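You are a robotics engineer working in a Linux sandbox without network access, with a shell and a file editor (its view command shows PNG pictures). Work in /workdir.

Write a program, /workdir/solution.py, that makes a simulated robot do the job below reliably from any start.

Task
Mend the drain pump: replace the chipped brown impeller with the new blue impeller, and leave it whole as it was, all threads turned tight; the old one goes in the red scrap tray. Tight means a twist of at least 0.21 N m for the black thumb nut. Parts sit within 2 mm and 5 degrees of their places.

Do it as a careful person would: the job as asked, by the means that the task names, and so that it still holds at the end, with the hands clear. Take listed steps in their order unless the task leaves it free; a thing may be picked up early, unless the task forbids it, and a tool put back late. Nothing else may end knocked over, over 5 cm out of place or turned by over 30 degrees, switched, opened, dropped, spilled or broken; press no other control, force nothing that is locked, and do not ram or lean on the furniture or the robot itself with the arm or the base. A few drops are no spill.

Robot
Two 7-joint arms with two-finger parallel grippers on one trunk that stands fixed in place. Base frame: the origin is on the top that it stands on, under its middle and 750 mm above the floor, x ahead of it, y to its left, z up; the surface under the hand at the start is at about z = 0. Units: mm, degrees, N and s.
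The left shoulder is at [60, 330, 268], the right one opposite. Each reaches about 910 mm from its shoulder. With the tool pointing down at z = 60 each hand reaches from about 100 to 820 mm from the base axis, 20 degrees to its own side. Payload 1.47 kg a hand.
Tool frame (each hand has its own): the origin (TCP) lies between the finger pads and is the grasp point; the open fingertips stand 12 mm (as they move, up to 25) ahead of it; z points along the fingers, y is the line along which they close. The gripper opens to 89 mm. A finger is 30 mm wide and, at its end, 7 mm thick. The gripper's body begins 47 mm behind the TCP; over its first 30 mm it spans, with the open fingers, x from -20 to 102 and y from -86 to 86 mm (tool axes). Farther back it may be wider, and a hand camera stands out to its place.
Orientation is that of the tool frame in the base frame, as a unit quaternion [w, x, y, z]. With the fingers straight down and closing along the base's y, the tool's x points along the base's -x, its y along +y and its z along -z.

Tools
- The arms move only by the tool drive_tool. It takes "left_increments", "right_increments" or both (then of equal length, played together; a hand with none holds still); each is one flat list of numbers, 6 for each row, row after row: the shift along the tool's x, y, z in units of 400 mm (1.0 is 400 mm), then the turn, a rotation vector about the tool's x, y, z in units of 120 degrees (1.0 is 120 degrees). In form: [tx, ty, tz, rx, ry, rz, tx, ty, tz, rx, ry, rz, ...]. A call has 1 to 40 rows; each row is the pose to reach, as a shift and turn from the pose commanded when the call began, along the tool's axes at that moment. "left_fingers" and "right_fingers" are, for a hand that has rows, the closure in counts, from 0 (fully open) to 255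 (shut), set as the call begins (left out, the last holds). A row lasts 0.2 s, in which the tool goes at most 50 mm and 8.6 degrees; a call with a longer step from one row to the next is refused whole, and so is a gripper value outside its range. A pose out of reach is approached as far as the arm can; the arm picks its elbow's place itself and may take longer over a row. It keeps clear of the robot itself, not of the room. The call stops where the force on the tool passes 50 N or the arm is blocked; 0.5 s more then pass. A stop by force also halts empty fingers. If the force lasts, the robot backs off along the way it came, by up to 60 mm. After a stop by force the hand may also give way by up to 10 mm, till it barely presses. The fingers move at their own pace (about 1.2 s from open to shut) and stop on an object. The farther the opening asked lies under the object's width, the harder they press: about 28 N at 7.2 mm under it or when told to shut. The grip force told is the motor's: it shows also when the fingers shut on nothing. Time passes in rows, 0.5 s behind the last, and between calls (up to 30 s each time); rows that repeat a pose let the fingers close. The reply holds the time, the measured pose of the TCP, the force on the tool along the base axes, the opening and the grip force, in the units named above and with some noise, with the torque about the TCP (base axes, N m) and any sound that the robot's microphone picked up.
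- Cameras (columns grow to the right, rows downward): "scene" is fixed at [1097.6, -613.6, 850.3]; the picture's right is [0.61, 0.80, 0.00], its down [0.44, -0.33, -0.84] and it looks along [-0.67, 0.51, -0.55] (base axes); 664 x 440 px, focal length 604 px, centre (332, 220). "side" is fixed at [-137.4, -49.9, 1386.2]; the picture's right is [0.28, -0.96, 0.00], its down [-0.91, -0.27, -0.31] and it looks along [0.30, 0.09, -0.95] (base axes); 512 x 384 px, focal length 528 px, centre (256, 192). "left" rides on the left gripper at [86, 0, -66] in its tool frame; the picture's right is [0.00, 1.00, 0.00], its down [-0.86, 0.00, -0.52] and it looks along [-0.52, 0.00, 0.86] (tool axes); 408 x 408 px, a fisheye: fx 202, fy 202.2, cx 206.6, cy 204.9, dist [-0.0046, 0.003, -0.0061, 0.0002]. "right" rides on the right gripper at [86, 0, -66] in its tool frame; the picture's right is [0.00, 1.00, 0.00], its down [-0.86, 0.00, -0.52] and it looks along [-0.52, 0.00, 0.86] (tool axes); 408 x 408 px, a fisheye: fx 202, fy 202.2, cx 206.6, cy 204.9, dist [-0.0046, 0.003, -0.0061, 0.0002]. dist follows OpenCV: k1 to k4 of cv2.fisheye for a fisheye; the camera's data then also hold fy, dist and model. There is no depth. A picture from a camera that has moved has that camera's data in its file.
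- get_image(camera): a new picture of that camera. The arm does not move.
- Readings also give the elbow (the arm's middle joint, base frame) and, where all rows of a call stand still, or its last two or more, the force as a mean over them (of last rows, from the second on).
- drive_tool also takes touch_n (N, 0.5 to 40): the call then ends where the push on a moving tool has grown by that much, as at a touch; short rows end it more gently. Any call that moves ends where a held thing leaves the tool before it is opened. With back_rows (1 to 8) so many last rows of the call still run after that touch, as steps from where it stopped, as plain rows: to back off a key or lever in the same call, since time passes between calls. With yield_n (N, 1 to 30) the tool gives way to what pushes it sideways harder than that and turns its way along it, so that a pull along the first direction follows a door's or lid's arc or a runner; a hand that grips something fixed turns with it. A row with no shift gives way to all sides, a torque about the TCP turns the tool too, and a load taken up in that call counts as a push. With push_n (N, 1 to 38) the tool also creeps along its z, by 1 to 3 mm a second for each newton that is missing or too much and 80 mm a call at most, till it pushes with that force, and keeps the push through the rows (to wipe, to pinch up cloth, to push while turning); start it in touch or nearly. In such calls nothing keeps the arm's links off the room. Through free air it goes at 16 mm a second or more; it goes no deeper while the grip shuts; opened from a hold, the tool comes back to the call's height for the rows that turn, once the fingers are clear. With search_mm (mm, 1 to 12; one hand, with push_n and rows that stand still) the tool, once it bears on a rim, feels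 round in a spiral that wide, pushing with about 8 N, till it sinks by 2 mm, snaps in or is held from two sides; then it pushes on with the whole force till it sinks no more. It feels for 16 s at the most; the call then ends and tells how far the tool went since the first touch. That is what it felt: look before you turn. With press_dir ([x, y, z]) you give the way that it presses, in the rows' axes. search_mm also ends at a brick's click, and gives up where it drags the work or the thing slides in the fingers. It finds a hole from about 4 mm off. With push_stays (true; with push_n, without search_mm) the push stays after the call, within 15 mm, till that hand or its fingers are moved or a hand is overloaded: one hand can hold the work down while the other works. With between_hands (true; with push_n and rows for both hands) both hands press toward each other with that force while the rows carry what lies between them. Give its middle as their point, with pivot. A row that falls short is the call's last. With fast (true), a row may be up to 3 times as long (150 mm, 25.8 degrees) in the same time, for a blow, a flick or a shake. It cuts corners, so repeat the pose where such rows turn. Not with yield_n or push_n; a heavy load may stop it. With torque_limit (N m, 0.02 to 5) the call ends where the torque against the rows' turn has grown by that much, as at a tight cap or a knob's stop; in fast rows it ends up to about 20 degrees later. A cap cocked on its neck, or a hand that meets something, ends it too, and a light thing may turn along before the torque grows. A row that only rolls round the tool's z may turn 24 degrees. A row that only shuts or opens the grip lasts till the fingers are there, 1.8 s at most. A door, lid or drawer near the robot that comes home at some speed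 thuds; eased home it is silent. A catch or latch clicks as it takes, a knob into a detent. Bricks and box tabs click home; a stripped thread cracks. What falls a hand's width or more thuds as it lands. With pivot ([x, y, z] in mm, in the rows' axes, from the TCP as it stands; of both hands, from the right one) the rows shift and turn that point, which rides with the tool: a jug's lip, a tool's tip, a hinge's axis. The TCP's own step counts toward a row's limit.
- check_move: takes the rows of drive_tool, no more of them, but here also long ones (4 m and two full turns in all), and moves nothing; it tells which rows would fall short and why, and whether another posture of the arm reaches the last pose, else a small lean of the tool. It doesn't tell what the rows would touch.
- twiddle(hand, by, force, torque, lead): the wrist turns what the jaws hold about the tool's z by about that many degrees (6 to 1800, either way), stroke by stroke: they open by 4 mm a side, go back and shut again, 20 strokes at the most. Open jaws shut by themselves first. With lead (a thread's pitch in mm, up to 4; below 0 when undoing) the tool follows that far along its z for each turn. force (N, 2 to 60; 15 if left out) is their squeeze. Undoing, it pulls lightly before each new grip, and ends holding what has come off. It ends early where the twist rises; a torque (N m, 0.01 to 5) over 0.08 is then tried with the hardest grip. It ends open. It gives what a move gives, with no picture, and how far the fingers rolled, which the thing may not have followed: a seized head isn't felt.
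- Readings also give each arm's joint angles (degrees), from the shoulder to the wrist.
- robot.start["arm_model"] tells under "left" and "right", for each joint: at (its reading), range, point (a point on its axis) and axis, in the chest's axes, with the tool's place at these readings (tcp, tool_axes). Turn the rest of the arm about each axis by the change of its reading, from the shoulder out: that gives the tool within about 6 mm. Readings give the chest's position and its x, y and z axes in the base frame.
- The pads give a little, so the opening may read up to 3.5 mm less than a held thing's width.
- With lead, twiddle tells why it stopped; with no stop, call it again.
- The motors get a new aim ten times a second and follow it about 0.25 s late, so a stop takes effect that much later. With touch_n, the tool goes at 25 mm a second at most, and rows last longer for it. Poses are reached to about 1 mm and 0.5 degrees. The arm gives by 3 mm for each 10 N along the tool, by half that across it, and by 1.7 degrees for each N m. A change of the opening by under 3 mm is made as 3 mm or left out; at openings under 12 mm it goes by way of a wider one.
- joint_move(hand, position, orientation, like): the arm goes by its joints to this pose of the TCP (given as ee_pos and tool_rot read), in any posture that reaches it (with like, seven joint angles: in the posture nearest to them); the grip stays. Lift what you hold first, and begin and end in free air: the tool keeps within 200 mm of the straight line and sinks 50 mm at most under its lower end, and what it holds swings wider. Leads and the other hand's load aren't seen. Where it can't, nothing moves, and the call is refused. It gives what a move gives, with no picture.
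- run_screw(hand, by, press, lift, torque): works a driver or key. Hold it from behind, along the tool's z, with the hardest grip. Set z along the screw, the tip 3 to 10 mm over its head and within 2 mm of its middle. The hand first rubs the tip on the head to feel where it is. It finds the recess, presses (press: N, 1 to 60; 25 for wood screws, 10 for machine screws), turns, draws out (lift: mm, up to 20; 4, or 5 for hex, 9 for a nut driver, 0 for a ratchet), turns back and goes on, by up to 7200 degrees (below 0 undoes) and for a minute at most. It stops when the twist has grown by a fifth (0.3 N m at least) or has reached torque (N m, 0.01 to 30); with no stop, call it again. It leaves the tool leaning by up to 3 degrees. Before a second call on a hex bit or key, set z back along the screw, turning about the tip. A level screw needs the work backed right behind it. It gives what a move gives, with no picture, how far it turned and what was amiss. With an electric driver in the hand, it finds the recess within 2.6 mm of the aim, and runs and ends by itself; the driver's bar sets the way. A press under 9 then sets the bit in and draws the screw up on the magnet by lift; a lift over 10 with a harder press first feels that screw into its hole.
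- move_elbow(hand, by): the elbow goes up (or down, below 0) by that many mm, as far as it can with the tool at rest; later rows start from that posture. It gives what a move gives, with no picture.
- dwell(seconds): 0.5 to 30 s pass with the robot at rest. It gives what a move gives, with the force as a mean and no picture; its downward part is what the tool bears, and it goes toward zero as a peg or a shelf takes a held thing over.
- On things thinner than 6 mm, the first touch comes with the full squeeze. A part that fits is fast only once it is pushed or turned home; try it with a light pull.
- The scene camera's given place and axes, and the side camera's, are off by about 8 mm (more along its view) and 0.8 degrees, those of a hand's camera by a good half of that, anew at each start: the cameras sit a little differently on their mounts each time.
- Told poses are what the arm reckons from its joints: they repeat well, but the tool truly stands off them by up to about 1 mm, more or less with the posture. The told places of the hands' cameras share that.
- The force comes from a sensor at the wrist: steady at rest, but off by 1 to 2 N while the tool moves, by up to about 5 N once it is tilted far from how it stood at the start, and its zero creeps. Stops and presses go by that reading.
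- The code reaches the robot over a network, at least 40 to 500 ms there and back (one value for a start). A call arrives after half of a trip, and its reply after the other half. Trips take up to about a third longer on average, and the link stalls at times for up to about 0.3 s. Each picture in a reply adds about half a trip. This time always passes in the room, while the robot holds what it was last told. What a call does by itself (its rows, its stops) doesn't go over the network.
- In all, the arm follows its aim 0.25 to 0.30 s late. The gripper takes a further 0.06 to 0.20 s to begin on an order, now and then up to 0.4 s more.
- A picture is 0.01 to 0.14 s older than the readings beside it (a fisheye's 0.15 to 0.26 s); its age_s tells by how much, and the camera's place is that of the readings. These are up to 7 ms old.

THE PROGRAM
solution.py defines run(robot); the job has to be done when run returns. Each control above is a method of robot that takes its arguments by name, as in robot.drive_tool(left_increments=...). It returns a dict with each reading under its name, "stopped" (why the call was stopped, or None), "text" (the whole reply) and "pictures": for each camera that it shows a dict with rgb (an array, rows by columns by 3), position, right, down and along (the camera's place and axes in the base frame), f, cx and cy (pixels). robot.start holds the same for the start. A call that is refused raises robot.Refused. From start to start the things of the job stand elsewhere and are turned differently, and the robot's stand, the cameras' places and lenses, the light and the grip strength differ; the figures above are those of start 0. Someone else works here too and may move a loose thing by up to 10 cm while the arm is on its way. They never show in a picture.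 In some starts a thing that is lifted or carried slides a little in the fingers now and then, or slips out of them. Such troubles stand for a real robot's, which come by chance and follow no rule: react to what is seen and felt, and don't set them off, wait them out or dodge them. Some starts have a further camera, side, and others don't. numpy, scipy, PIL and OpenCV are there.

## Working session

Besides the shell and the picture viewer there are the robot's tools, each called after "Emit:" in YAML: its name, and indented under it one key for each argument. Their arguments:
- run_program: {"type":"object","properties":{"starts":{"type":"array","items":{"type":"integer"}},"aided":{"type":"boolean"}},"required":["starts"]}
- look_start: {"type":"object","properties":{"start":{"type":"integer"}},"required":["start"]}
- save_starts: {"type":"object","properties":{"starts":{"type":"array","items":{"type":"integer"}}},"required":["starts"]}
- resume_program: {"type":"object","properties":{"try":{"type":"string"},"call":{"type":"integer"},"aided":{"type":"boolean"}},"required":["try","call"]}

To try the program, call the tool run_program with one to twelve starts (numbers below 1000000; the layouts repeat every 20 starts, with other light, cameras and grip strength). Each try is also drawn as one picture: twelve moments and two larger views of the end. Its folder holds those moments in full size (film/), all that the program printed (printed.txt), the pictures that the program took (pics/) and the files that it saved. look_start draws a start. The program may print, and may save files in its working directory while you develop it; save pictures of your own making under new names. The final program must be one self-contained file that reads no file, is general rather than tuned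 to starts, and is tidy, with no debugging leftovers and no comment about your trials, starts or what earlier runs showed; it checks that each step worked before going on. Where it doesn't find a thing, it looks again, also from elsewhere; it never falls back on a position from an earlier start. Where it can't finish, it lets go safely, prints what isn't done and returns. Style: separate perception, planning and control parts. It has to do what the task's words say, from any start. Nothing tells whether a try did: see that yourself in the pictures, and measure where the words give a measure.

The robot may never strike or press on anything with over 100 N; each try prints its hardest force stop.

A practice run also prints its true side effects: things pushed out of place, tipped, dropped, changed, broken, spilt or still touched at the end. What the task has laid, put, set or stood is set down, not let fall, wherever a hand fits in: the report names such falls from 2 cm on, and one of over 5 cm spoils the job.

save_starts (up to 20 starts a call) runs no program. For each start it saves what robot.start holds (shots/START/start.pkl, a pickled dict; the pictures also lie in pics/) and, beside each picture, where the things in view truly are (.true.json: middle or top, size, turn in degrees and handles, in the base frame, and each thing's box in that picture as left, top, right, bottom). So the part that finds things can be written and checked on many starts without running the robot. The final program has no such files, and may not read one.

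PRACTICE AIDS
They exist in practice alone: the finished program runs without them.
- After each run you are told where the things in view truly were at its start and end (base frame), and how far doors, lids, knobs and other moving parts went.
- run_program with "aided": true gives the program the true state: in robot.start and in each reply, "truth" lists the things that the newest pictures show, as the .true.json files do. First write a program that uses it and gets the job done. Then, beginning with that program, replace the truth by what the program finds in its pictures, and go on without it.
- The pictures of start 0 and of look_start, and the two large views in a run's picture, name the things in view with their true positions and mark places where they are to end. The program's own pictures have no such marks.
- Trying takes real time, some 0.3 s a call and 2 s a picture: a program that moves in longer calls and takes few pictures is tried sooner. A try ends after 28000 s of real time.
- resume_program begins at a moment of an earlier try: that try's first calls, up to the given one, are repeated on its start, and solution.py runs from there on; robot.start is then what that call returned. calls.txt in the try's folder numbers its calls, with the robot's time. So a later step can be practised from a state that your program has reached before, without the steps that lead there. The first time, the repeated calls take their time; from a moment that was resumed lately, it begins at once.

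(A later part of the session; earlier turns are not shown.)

```bash
cd /workdir; sed -n 142,170p runs/014_start0/log.txt | cut -c1-330; cat runs/014_start0/printed.txt | tail -5; cat src/c_fit.py src/d_find.py
```

```text
== put the brown impeller in the scrap tray #104 w947
#105 check l 17 every row is in reach
#106 t567 w953 drive L17 left_fingers=79.0 -> [259.7 -135.3 152.1] y-93.5 t179.8 F [0.1, 0.1, -0.8] Tz -0.01 op 61.2 J7 154  
#107 pic23 motor 260,-135,59 -94 0; blue 274,43,18 172 0; cover 411,-179,26 -87 0; nut 215,74,17 -126 0; nut 379,-91,9 -93 0; brown 260,-135,82 -94 0
  * follow_pump [259.5 -135.4 0.0] y-93.7 t0.0ag 0.84 0.1s
  * find_on_pegs brown impeller -0.2ag 0.67 0.1s
#108 t572 w958 drive L16  -> [329.9 140.0 340.4] y-145.1 t179.8 F [0.0, 0.5, -0.6] Tz -0.01 op 60.8 J7 74  
#109 t576 w961 joint R0 position=[295.72, -227.74, 289.78] like=[80.0, -45.0, -70.0, 130.0, 0.0, 92.0, 62.0] -> [295.4 -227.7 289.5] y134.3 t135.0 F [-1.0, 0.2, 0.7] Tz -0.07 op 13.7 J7 68  
#110 check r 2 every row is in reach
#111 t580 w965 drive L16  -> [330.0 140.0 340.5] y-62.1 t179.8 F [0.1, 0.3, -0.8] Tz -0.02 op 61.2 J7 151  
#112 t583 w967 drive R7  -> [261.4 -192.4 160.2] y134.3 t134.9 F [-1.0, 0.1, 0.5] Tz -0.07 op 13.7 J7 60  
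#113 t588 w972 drive R24 touch_n=3.5 -> [261.9 -192.5 100.3] y134.2 t135.0 F [-0.7, -0.1, 1.3] Tz -0.05 op 13.7 J7 52  row 22: TOUCH
#114 t591 w977 drive R10 push_n=32.0 press_dir=[0.71, 0.0, 0.71] push_stays=1.0 -> [262.4 -192.3 100.1] y134.4 t134.0 F [-8.1, -2.3, 33.7] Tz -0.07 op 14.4 J7 51  
#115 check l 16 every row is in reach
#116 t596 w984 drive L16 left_fingers=79.0 -> [258.7 -135.5 152.7] y-93.6 t179.9 F [0.2, 0.2, -0.6] Tz -0.01 op 61.2 J7 158 RF [-3.9, 2.8, 31.2] 
#117 pic24 motor 260,-135,59 -94 0; blue 274,43,18 172 0; cover 411,-179,26 -87 0; nut 215,74,17 -126 0; nut 379,-91,9 -93 0; brown 260,-135,82 -94 0
  * follow_pump [259.5 -135.4 0.0] y-93.7 t0.0ag 0.84 0.1s
  * find_on_pegs brown impeller -0.1ag 0.64 0.1s
#118 t600 w991 drive L11 touch_n=6.0 -> [259.4 -135.5 98.3] y-93.6 t179.7 F [0.1, 0.0, -0.4] Tz -0.01 op 60.8 J7 159 RF [-4.0, 2.7, 31.0] 
#119 t602 w994 drive L1 left_fingers=255.0 -> [259.6 -135.9 99.4] y-93.6 t179.8 F [1.9, -2.2, -0.6] Tz -0.02 op 45.6 J7 159 RF [-3.9, 2.4, 31.3] 
#120 t608 w1004 drive L20  -> [258.5 -135.8 129.2] y-93.7 t179.8 F [0.2, 0.0, -0.9] Tz 0.0 op 45.6 J7 158 RF [-3.7, 2.5, 31.5] 
#121 t610 w1007 drive L4  -> [259.2 -135.8 135.5] y-93.7 t179.9 F [0.3, 0.1, -0.6] Tz -0.01 op 34.8 J7 157 RF [-3.7, 2.5, 31.3] row 4: the held thing left the tool; the commanded pose is now the measured one
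#122 t614 w1013 drive L19 touch_n=40.0 -> [259.6 -136.3 112.4] y-93.7 t179.7 F [-4.4, 10.4, 24.6] Tz -0.01 op 0.0 J7 158 RF [-3.8, 2.6, 31.1] 
!! #122 Trying to put the brown impeller in the scrap tray: the brown impeller slipped out of the fingers.
#123 t616 w1016 drive L5  -> [259.6 -136.3 112.4] y-93.7 t179.6 F [-4.4, 10.5, 24.6] Tz -0.02 op 0.0 J7 158 RF [-3.8, 2.4, 30.9] 
#124 t620 w1021 drive L11 touch_n=12.0 -> [259.1 -135.5 149.4] y-93.7 t179.9 F [0.3, 0.1, -0.5] Tz 0.0 op 0.0 J7 157 RF [-4.0, 2.3, 31.5] 
#125 t621 w1023 drive R2  -> [261.4 -192.2 105.9] y134.3 t135.1 F [-1.1, -0.1, 0.4] Tz -0.09 op 13.7 J7 52  
#126 t624 w1026 drive R11  -> [325.4 -258.3 197.8] y134.3 t135.2 F [-0.8, 0.0, 0.6] Tz -0.06 op 13.7 J7 53  
#127 t628 w1031 drive L16  -> [329.6 139.6 339.9] y-145.0 t180.0 F [0.3, 0.1, -0.6] Tz -0.01 op 0.0 J7 69  
Trying to put the brown impeller in the scrap tray: the hand can't get at the brown impeller.
Trying to put the brown impeller in the scrap tray: the hand can't get at the brown impeller.
Trying to put the brown impeller in the scrap tray: the hand can't get at the brown impeller.
Trying to put the brown impeller in the scrap tray: the hand can't get at the brown impeller.
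Not done: put the brown impeller in the scrap tray; fit the blue impeller; put the cover back; screw on the first thumb nut; screw on the second thumb nut; check that the first thumb nut is still tight
# =============================================================================
# Perception: pictures, and fitting models to their edges
# =============================================================================

PICTURE_RADIUS = 216
GRIPPER_BODY_ROW = 308
EDGE_CONTRAST = 2.5
MOUNT_SIGMA = np.array([5.0, 5.0, 6.0, 0.7, 0.7, 0.7])

# Pictures are balanced so that the table top has TABLE_RGB. A colour is then a
# hue, its tolerance, a range of saturation and a range of brightness.
TABLE_RGB = np.float32([0.33, 0.26, 0.45])
COLOURS = {
    "table": (262, 24, (0.24, 0.65), (0.10, 1.00)),
    "wood": (30, 9, (0.25, 0.52), (0.20, 1.50)),
    "red": (3, 9, (0.42, 1.00), (0.12, 1.50)),
    "orange": (23, 7, (0.58, 1.00), (0.22, 2.00)),
    "blue": (218, 13, (0.35, 1.00), (0.07, 1.20)),
    "brown": (29, 10, (0.48, 0.90), (0.07, 0.58)),
    "grey": (0, 180, (0.00, 0.20), (0.04, 0.68)),
    "black": (0, 180, (0.00, 0.20), (0.02, 0.37)),
}


def colour_mask(hsv, colour):
    hue, tolerance, saturation, brightness = COLOURS[colour]
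    return ((np.abs(wrap(hsv[..., 0] - hue)) <= tolerance)
            & (hsv[..., 1] >= saturation[0]) & (hsv[..., 1] <= saturation[1])
            & (hsv[..., 2] >= brightness[0]) & (hsv[..., 2] <= brightness[1]))


class View:
    """One picture of the hand camera.

    `mount` corrects the told camera by a shift and a turn in its own axes; all
    views share the one array.
    """

    def __init__(self, picture, tool, opening, mount):
        self.tool, self.mount = tool, mount
        self.told = shift(*picture["position"])
        self.told[:3, :3] = Rotation.from_matrix(np.column_stack(
            [picture["right"], picture["down"], picture["along"]])).as_matrix()
        self.focal = np.array([picture["f"], picture.get("fy", picture["f"])])
        self.centre = np.array([picture["cx"], picture["cy"]])
        self.distortion = np.r_[np.asarray(picture["dist"], float)[::-1], 1]
        self.smooth = cv2.GaussianBlur(np.array(picture["rgb"], np.float32), (0, 0), 0.6)
        self.blockers = Shape().plus(fingers_shape(round(opening)), tool)

    def from_tool(self):
        """This view with the tool's frame in place of the base frame."""
        view = copy.copy(self)
        view.tool, view.told = np.eye(4), inverse(self.tool) @ self.told
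        view.blockers = Shape().plus(self.blockers, inverse(self.tool))
        return view

    def behind(self, shape, pose):
        """This view, knowing that a further shape stands in it."""
        view = copy.copy(self)
        view.blockers = self.blockers.plus(shape, pose)
        return view

    def camera(self, mount=None):
        mount = self.mount if mount is None else mount
        return self.told @ shift(*mount[:3]) @ turn(*mount[3:])

    @property
    def eye(self):
        return self.camera()[:3, 3]

    def project(self, points, mount=None):
        local = apply(inverse(self.camera(mount)), points)
        radius = np.maximum(np.hypot(local[..., 0], local[..., 1]), 1e-9)
        angle = np.arctan2(radius, local[..., 2])
        bent = angle * np.polyval(self.distortion, np.minimum(angle, 1.5) ** 2)
        return self.centre + local[..., :2] * (bent / radius)[..., None] * self.focal

    def at_height(self, pixels, z):
        """The points at height z that pixels show."""
        offset = (np.asarray(pixels) - self.centre) / self.focal
        angle = bent = np.maximum(np.linalg.norm(offset, axis=-1, keepdims=True), 1e-9)
        for _ in range(4):
            angle = bent / np.polyval(self.distortion, angle ** 2)
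        rays = np.concatenate([np.sin(angle) * offset / bent, np.cos(angle)], axis=-1)
        rays = rays @ self.camera()[:3, :3].T
        return self.eye + rays * ((z - self.eye[2]) / np.minimum(rays[..., 2], -0.05))[..., None]

    def shows(self, points):
        """Which points lie in the picture and not behind the hand or another blocker."""
        pixels = self.project(points)
        shown = ((np.linalg.norm(pixels - self.centre, axis=1) < PICTURE_RADIUS)
                 & (pixels > 4).all(axis=1) & (pixels[:, 0] < self.smooth.shape[1] - 5)
                 & (pixels[:, 1] < GRIPPER_BODY_ROW))
        shown[shown] = ~self.blockers.hides(self.eye, points[shown])
        return shown

    def sample(self, image, points):
        """An image's values where it shows the points; NaN where it doesn't."""
        shown = self.shows(points)
        columns, rows = np.rint(self.project(points[shown])).astype(int).T
        values = np.full(len(points), np.nan)
        values[shown] = image[rows, columns]
        return values

    @cached_property
    def hsv(self):
        table = colour_mask(cv2.cvtColor(self.smooth / 255, cv2.COLOR_RGB2HSV), "table")
        gain = TABLE_RGB / np.median(self.smooth[table], axis=0) if table.sum() > 500 else 1 / 255
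        return cv2.cvtColor(self.smooth * np.float32(gain), cv2.COLOR_RGB2HSV)

    def mask(self, colour):
        return colour_mask(self.hsv, colour)

    def patch_sizes(self, colour):
        """For each pixel, the angle out to the rim of its patch of that colour."""
        mask = ndimage.binary_closing(self.mask(colour), iterations=2)
        holes, count = ndimage.label(~mask)
        mask |= (np.bincount(holes.ravel()) < 250)[holes]
        mask[GRIPPER_BODY_ROW:] = False
        return cv2.distanceTransform(mask.astype(np.uint8), cv2.DIST_L2, 5) / self.focal[0]

    def model_edges(self, shape, pose):
        """A shape's visible edge points, with their pixels and their normals there."""
        points, tangents = shape.visible_edges(apply(inverse(pose), self.eye))
        placed = apply(pose, points)
        pixels = self.project(placed)
        along = self.project(apply(pose, points + 0.2 * tangents)) - pixels
        distance = np.linalg.norm(placed - self.eye, axis=1)
        end_on = np.linalg.norm(along, axis=1) < 0.2 * 0.3 * self.focal[0] / distance
        keep = self.shows(placed) & ~end_on
        return points[keep], pixels[keep], unit(along[keep, ::-1] * [1, -1])

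    def nearest_edges(self, pixels, normals, reach):
        """Offsets along the normals to the picture's edges, and how clear these are."""
        steps = np.arange(-reach - 1, reach + 1.01, 0.5)
        grid = pixels[:, None] + steps[None, :, None] * normals[:, None]
        sideways = normals[:, None, ::-1] * [1, -1]
        profile = sum(cv2.remap(self.smooth, (grid + side * sideways).astype(np.float32), None,
                                cv2.INTER_LINEAR) for side in (-0.8, 0, 0.8)) / 3
        slope = np.linalg.norm(profile[:, 2:] - profile[:, :-2], axis=2)
        before, here, after = slope[:, :-2], slope[:, 1:-1], slope[:, 2:]
        steps = steps[2:-2]
        merit = np.sqrt(here) * np.exp(-(steps / reach) ** 2) * ((here >= before) & (here > after))
        best = np.arange(len(pixels)), merit.argmax(axis=1)
        bend = np.minimum(before[best] - 2 * here[best] + after[best], -1e-6)
        offset = steps[best[1]] + np.clip(0.25 * (before[best] - after[best]) / bend, -0.25, 0.25)
        clarity = here[best] ** 2 / (here[best] ** 2 + (2 * EDGE_CONTRAST) ** 2)
        return offset, clarity * (merit[best] > 0)

    @cached_property
    def edge_maps(self):
        """Edge strength for each of 8 directions, spread by a pixel or two."""
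        dx, dy = (cv2.Sobel(self.smooth, cv2.CV_32F, *order, scale=1 / 8)
                  for order in ((1, 0), (0, 1)))
        total = (dx ** 2 + dy ** 2).sum(axis=2) + 1e-6
        maps = []
        for angle in np.arange(8, dtype=np.float32) * np.pi / 8:
            energy = ((dx * np.cos(angle) + dy * np.sin(angle)) ** 2).sum(axis=2)
            strength = energy / (energy + (3 * EDGE_CONTRAST) ** 2) * (energy / total) ** 3
            maps.append(cv2.GaussianBlur(cv2.dilate(strength, np.ones((2, 2))), (0, 0), 1.0))
        return np.stack(maps)


def slide(views, shape, pose, offsets):
    """Try a shape at each of many small offsets (base axes): best score and pose."""
    scores, count = np.zeros(len(offsets)), 10
    for view in views:
        points, pixels, normals = view.model_edges(shape, pose)
        keep = slice(None, None, max(1, len(points) // 150))
        placed, pixels, normals = apply(pose, points[keep]), pixels[keep], normals[keep]
        flow = np.stack([view.project(placed + axis) - pixels for axis in (X, Y, Z)])
        moved = pixels + np.tensordot(offsets, flow, axes=1)
        moved = np.clip(np.rint(moved), 0, view.edge_maps.shape[1] - 1).astype(int)
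        direction = np.rint(np.arctan2(normals[:, 1], normals[:, 0]) * 8 / np.pi).astype(int) % 8
        scores += view.edge_maps[direction, moved[..., 1], moved[..., 0]].sum(axis=1)
        count += len(pixels)
    return scores.max() / count, shift(*offsets[scores.argmax()]) @ pose


def best_slides(views, shape, poses, offsets, count):
    tried = sorted((slide(views, shape, pose, offsets) for pose in poses), key=lambda t: -t[0])
    return [pose for _, pose in tried[:count]]


def nudged(pose, change):
    """A pose shifted and turned about its own origin, along the base axes."""
    result = turn(*change[3:6]) @ pose
    result[:3, 3] = pose[:3, 3] + change[:3]
    return result


def solve(residuals, start, sigma, rounds):
    """Robust Gauss-Newton with a prior around zero; a sigma of 0 holds a value."""
    value, free = start.copy(), np.flatnonzero(sigma)
    for _ in range(rounds):
        errors, weights, scale = residuals(value)
        jacobian = np.stack([(residuals(value + step)[0] - errors) / 0.02
                             for step in 0.02 * np.eye(len(value))[free]], axis=1)
        weights = weights / (1 + (errors / scale) ** 2) ** 2
        normal = jacobian.T @ (jacobian * weights[:, None]) + np.diag(sigma[free] ** -2.0)
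        slope = jacobian.T @ (weights * errors) + value[free] / sigma[free] ** 2
        value[free] -= np.linalg.solve(normal, slope)
    return value


def fit(views, shape, pose, sigma, reaches=(4, 3, 2, 2), with_mount=False):
    """Refine a pose on the edges in the views, and if asked the camera's mount too.

    sigma tells how far each of x, y, z and the turns about them may be off.
    """
    mount = views[0].mount
    value = np.r_[np.zeros(6), mount]
    sigma = np.r_[sigma, MOUNT_SIGMA * with_mount]
    for reach in reaches:
        matches, clarities = [], []
        for view in views:
            points, pixels, normals = view.model_edges(shape, nudged(pose, value))
            if len(points):
                offset, clarity = view.nearest_edges(pixels, normals, reach)
                matches.append((view, points, pixels + offset[:, None] * normals, normals))
                clarities.append(clarity)
        if not matches:
            break

        def residuals(trial):
            placed = nudged(pose, trial)
            errors = [((view.project(apply(placed, points), trial[6:]) - found) * normals).sum(1)
                      for view, points, found, normals in matches]
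            return np.concatenate(errors), np.concatenate(clarities), 0.6 * reach

        value = solve(residuals, value, sigma, rounds=2)
        mount[:] = value[6:]
    return nudged(pose, value)
< truncated lines 268-299 >
...n(z=yaw) for yaw in (-4, -2, 0, 2, 4)]
        seen = best_slides([view], shape, guesses, disc_lattice(18, 1.5), 1)[0]
        pixels.append(view.project(apply(fit([view], shape, seen, (5, 5, 6, 1, 1, 3)), corners)))

    def residuals(trial):
        placed = apply(nudged(pose, trial), corners)
        errors = np.ravel([view.project(placed, trial[6:]) for view in views]) - np.ravel(pixels)
        return errors, np.ones(len(errors)), 20

    mount = views[0].mount
    value = solve(residuals, np.r_[np.zeros(6), mount], np.r_[20, 20, 0, 0, 0, 10, MOUNT_SIGMA], 3)
    mount[:] = value[6:]
    return fit(views, shape, nudged(pose, value), (5, 5, 0, 0, 0, 3), (3, 3, 2, 2, 2), True)


# =============================================================================
# Perception: finding the things, and what is known about the scene
# =============================================================================

FAINT_MATCH, GOOD_MATCH, SURE_MATCH = 0.35, 0.45, 0.6
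CELL = 3.0
GRID_XS, GRID_YS = np.arange(-150, 750, CELL), np.arange(-660, 660, CELL)
GRID, GRID_SHAPE = lattice(GRID_XS, GRID_YS, (0,)), (len(GRID_XS), len(GRID_YS))
ROBOT_POSTS = np.array([(60, 330), (60, -330), (0, 0)])
POST_DISTANCE = np.linalg.norm(GRID[:, None, :2] - ROBOT_POSTS, axis=2).min(axis=1).reshape(GRID_SHAPE)


def cells(points):
    """Indices of the grid cells under points."""
    return tuple(np.clip(np.rint((points[..., axis] - line[0]) / CELL), 0, len(line) - 1).astype(int)
                 for axis, line in enumerate((GRID_XS, GRID_YS)))


def within(pose, half_x, half_y, points):
    local = apply(inverse(pose), points)
    return (np.abs(local[..., 0]) < half_x) & (np.abs(local[..., 1]) < half_y)


@dataclass(eq=False)
class Part:
    kind: Kind
    seat: np.ndarray            # its place in the pump's frame
    mounted: bool = True
    lift: float = 0.0           # how high it stands over that place while it is mounted
    pose: np.ndarray = None     # how it lies while it is loose, if that is known
    trace: np.ndarray = None    # the point near which it is to be looked for otherwise

    @property
    def place(self):
        return shift(z=self.lift) @ self.seat


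class Scene:
    def __init__(self):
        self.pump = self.board = self.tray = None
        self.nuts = [Part(THUMB_NUT, shift(x, 0, SLEEVE_Z)) for x in STUD_XS]
        self.cover = Part(PUMP_COVER, shift(z=DECK_Z))
        self.old = Part(OLD_IMPELLER, shift(z=DECK_Z))
        self.new = Part(NEW_IMPELLER, shift(z=DECK_Z), mounted=False)
        self.parts = [*self.nuts, self.cover, self.old, self.new]
        self.open_table, self.no_parking = np.zeros((2, *GRID_SHAPE), bool)

    def pump_shape(self, without=None):
        shape = PUMP
        for part in self.parts:
            shut_in = self.cover.mounted and part.kind.shape is IMPELLER
            if part.mounted and part is not without and not shut_in:
                shape = shape.plus(part.kind.shape, part.place)
        return shape

    def pose_of(self, part):
        return self.pump @ part.place if part.mounted and self.pump is not None else part.pose

    def middle_of(self, part):
        return apply(self.pose_of(part), part.kind.middle * Z)

    def things(self, without=None):
        """Shapes and poses of all that is known to stand on the table."""
        things = [(PUMP, self.pump), (BOARD, self.board), (TRAY, self.tray)]
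        things += [(part.kind.shape, self.pose_of(part)) for part in self.parts if part is not without]
        return [(shape, pose) for shape, pose in things if pose is not None]

    def around(self, view, part):
        """A view, knowing what may hide a part in it."""
        for shape, pose in self.things(without=part):
            view = view.behind(shape, pose)
        return view

    def ground(self, points):
        """Height of the flat surface on which something would lie at these points."""
        heights = np.zeros(len(points))
        for pose, half_x, half_y, z in ((self.board, 83, 93, BOARD_Z), (self.pump, 83, 58, PLATE_Z),
                                        (self.tray, 62, 52, TRAY_FLOOR_Z)):
            if pose is not None:
                heights[within(pose, half_x, half_y, points)] = z
        return heights

    def known_heights(self, without=None):
        heights = self.ground(GRID).reshape(GRID_SHAPE)
        for shape, pose in self.things(without):
            points = apply(pose, shape.skin())
            np.maximum.at(heights, cells(points), points[:, 2])
        return ndimage.grey_closing(heights, 2)

    def note_open_table(self, views):
        """Mark where the table is bare, or bears nothing but things of the job."""
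        self.open_table |= ndimage.binary_dilation(self.known_heights() > 0, iterations=4)
        for view in views:
            steep = unit(view.eye - GRID)[:, 2] > 0.6
            bare = steep & (view.sample(view.mask("table"), GRID) == 1)
            self.open_table |= bare.reshape(GRID_SHAPE)

    def heights(self, without=None):
        """A map of heights to keep above. What isn't known is taken to rise steeply."""
        known = self.known_heights(without)
        patches, _ = ndimage.label(~ndimage.binary_opening(~self.open_table, iterations=3))
        unknown = ~np.isin(patches, patches[known > 0]) | (patches == 0)
        heights = np.minimum(2.0 * CELL * ndimage.distance_transform_edt(unknown), 270)
        heights[POST_DISTANCE < 65] = 270
        return np.maximum(heights, known)


def patch_centres(view, colour):
    """Pixels in the middle of patches of a colour, and the angles out to their rims."""
    sizes = view.patch_sizes(colour)
    rows, columns = np.nonzero((sizes == ndimage.maximum_filter(sizes, 7)) & (sizes > 0.008))
    return np.c_[columns, rows], sizes[rows, columns]


def spread(points, gap, count):
    """The first points that lie a gap apart."""
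    chosen = []
    for point in points:
        if len(chosen) < count and all(np.linalg.norm(point - other) > gap for other in chosen):
            chosen.append(point)
    return chosen


def best_of(scored, least=GOOD_MATCH):
    """The pose with the best score, if that is good enough."""
    score, pose = max(scored, key=lambda pair: pair[0], default=(0, None))
    return pose if score >= least else None


def find_pump(views, shape):
    """Look for the pump around each orange patch, which may be one of its coils."""
    scored = []
    for view in views:
        pixels, sizes = patch_centres(view, "orange")
        spots = view.at_height(pixels[np.argsort(-sizes)], COIL_MIDDLE[2])
        for spot in spread(spots[np.linalg.norm(spots - view.eye, axis=1) < 600], 45, 4):
            guesses = [standing(*spot, yaw) @ shift(*-COIL_MIDDLE) for yaw in range(0, 360, 8)]
            for guess in best_slides([view], shape, guesses, disc_lattice(32, 2.5), 3):
                pose = fit([view], shape, guess, (5, 5, 6, 0, 0, 4))
                scored.append((agreement([view], shape, pose), shift(z=-pose[2, 3]) @ pose))
    return best_of(scored)


def follow_pump(view, shape, pose):
    """The pump's pose in a view, if it still stands about where it did."""
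    guesses = [pose @ turn(z=yaw) for yaw in (0, -2, 2, -4, 4)]
    guesses = [pose] + best_slides([view], shape, guesses, disc_lattice(12, 1), 1)
    poses = [fit([view], shape, guess, (3, 3, 0, 0, 0, 2), (3, 2, 2)) for guess in guesses]
    return best_of((agreement([view], shape, pose), pose) for pose in poses)


def find_rectangle(views, shape, colour, least):
    """Find the board or the tray as a patch of its colour and about its size."""
    size = np.ptp(shape.skin(), axis=0)
    scored = []
    for view in views:
        mask = ndimage.binary_opening(view.mask(colour)).astype(np.uint8)
        for contour in cv2.findContours(mask, cv2.RETR_EXTERNAL, cv2.CHAIN_APPROX_NONE)[0]:
            outline = view.at_height(contour[:, 0], 0.7 * size[2])[:, :2].astype(np.float32)
            middle, sides, yaw = cv2.minAreaRect(outline)
            if np.abs(np.sort(sides) / np.sort(size[:2]) - 1).max() > 0.3:
                continue
            guesses = [standing(*middle, 0, yaw + quarter + change)
                       for quarter in (0, 90) for change in (-6, -3, 0, 3, 6)]
            for guess in best_slides([view], shape, guesses, disc_lattice(16, 2), 3):
                pose = fit([view], shape, guess, (5, 5, 0, 0, 0, 3))
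                scored.append((agreement([view], shape, pose), pose))
    return best_of(scored, least)


def colour_spots(views, kind):
    """Points at which the views agree on a patch of a part's colour and size, best first."""
    heights = np.arange(10.0, 140, 4)
    maps = [view.patch_sizes(kind.colour) for view in views]
    spots, merits = [np.empty((0, 3))], [np.empty(0)]
    for view in views:
        pixels, sizes = patch_centres(view, kind.colour)
        points = view.at_height(pixels[:, None], heights[None]).reshape(-1, 3)
        radii = np.array([other.sample(sizes, points) * np.linalg.norm(points - other.eye, axis=1)
                          for other, sizes in zip(views, maps)])
        misfit = np.abs(np.log(np.maximum(radii, 1) / kind.bulk))
        shown = np.isfinite(radii)
        merit = np.where(shown, 1 - misfit, 0).sum(axis=0) / np.sqrt(shown.sum(axis=0) + 0.1)
        merit = merit - 0.003 * np.abs(points[:, 2] - kind.middle - 4)
        best = merit.reshape(-1, len(heights)).argmax(axis=1) + np.arange(len(pixels)) * len(heights)
        spots.append(points[best])
        merits.append(merit[best])
    spots, merits = np.concatenate(spots), np.concatenate(merits)
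    order = np.argsort(-merits)
    return spots[order[merits[order] > 0.25]]


def attitudes(kind, tilts, step):
    return [turn(z=heading) @ turn(y=tilt) @ turn(z=spin) for tilt in tilts
            for heading in span(0, 360, step / max(np.sin(np.radians(tilt)), 1e-3))[:-1]
            for spin in np.arange(0, kind.period or 1, step)]


def match(views, scene, kind, pose):
    """How well a loose part at a pose explains the views, from 0 to about 0.8."""
    points = apply(pose, kind.shape.skin())
    gap = (points[:, 2] - scene.ground(points)).min()
    if gap > 0 and within(scene.pump, 75, 65, pose[:3, 3]):
        gap = min(gap, 2)
    return (agreement(views, kind.shape, pose) * min(1, colour_share(views, kind, pose) / 0.7)
            / (1 + (gap / 5) ** 4))


def refit(views, scene, kind, pose):
    """Refine a loose part's pose; one that is nearly upright on the ground stands on it."""
    middle = shift(z=kind.middle)
    shape = Shape().plus(kind.shape, inverse(middle))
    pose = fit(views, shape, pose @ middle, (4, 4, 2, 10, 10, 10), (5, 4, 3, 2, 2)) @ inverse(middle)
    ground = scene.ground(apply(pose, kind.shape.skin(6))).max()
    if tilt_of(pose) < 7 and abs(pose[2, 3] - ground) < 4:
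        pose = standing(*pose[:2, 3], ground, yaw_of(pose))
        pose = fit(views, kind.shape, pose, (3, 3, 0, 0, 0, 5), (3, 2, 2))
    return pose


def poses_at(views, scene, kind, spot, tilts, step, count):
    """The likeliest poses of a part whose bulk lies near a spot, for these tilts of its axis."""
    guesses = []
    for attitude in attitudes(kind, tilts, step):
        pose = shift(*spot) @ attitude @ shift(z=-kind.middle)
        points = apply(pose, kind.shape.skin(6))
        gap = (points[:, 2] - scene.ground(points)).min()
        guesses.append(shift(z=-gap * (gap < 30)) @ pose)
    offsets = disc_lattice(6 + 0.4 * kind.bulk, 2, (-6, -3, 0, 3, 6) if spot[2] > 50 else (0,))
    return [refit(views, scene, kind, guess)
            for guess in best_slides(views, kind.shape, guesses, offsets, count)]


def sight_part(views, scene, part, near, radius):
    """Spots within a radius of a point at which a loose part may lie, best first."""
    spots = colour_spots(views, part.kind)
    spots = spots[np.linalg.norm(spots[:, :2] - near[:2], axis=1) < radius]
    for other in scene.parts:
        alike = {other.kind.colour, part.kind.colour} <= {"black", "grey"}
        if other is not part and alike and scene.pose_of(other) is not None:
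            spots = spots[np.linalg.norm(spots - scene.middle_of(other), axis=1) > other.kind.bulk + 4]
    return spread(spots, part.kind.bulk, 5)


def find_part(views, scene, part, near, radius):
    """A loose part's pose in close views, however it lies.

    Of the poses that match, the one that explains the most edges wins.
    """
    kind = part.kind
    spots = sight_part(views, scene, part, near, radius)
    best_weight, best_score, best_pose = 0, 0, None
    for searches in ([((0,), 5, 3), ((180,), 10, 2)],
                     [((tilt,), 20, 3) for tilt in span(20, 160, 23.5)]):
        for spot in spots:
            for search in searches:
                for pose in poses_at(views, scene, kind, spot, *search):
                    score = match(views, scene, kind, pose)
                    weight = (score - 0.35) * np.sqrt(edge_count(views, kind.shape, pose))
                    if score >= GOOD_MATCH and weight > best_weight:
                        best_weight, best_score, best_pose = weight, score, pose
            if best_score >= SURE_MATCH and (tilt_of(best_pose) < 30 or len(searches) > 2):
                return best_pose
    return best_pose


def follow_part(views, scene, part):
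    """A loose part's refined pose, if in the last view it still lies as in the others."""
    kind = part.kind
    guess = slide(views[-1:], kind.shape, part.pose, disc_lattice(3, 1))[1]
    pose = refit(views, scene, kind, guess)
    return best_of([(min(match([view], scene, kind, pose) for view in views), pose)])


def find_on_pegs(view, scene, part):
    """How high a part stands over its seat on the pump; None if it isn't there."""
    kind, seat = part.kind, scene.pump @ part.seat
    view = view.behind(scene.pump_shape(without=part), scene.pump)
    guess = slide([view], kind.shape, seat, lattice((0,), (0,), span(0, 16, 1)))[1]
    pose = fit([view], kind.shape, guess, (0, 0, 3, 0, 0, 2), (3, 2, 2))
    score = agreement([view], kind.shape, pose) * min(1, colour_share([view], kind, pose) / 0.5)
    return pose[2, 3] - seat[2, 3] if score >= FAINT_MATCH else None


def find_in_hand(view, kind, grip, may_have_slid):
    """A held part's pose in the tool frame, refined from `grip`.

    One picture can't tell the distance well. So a part that has just been taken is
    held to its known depth along the fingers, and one that may have slid down them
    is held to its place across them.
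    """
    views = [view.from_tool()]
    xs, zs, sigma = (span(-3, 3, 1), (0,), (2, 1, 0, 2, 2, 3))
    if may_have_slid:
        xs, zs, sigma = ((0,), span(-2, 8, 1), (0, 1, 3, 2, 2, 3))
    guess = slide(views, kind.shape, grip, lattice(xs, (-1, 0, 1), zs))[1]
    poses = [fit(views, kind.shape, start, sigma, (5, 4, 3, 2, 2)) for start in (grip, guess)]
    return best_of(((agreement(views, kind.shape, pose), pose) for pose in poses), FAINT_MATCH)
```

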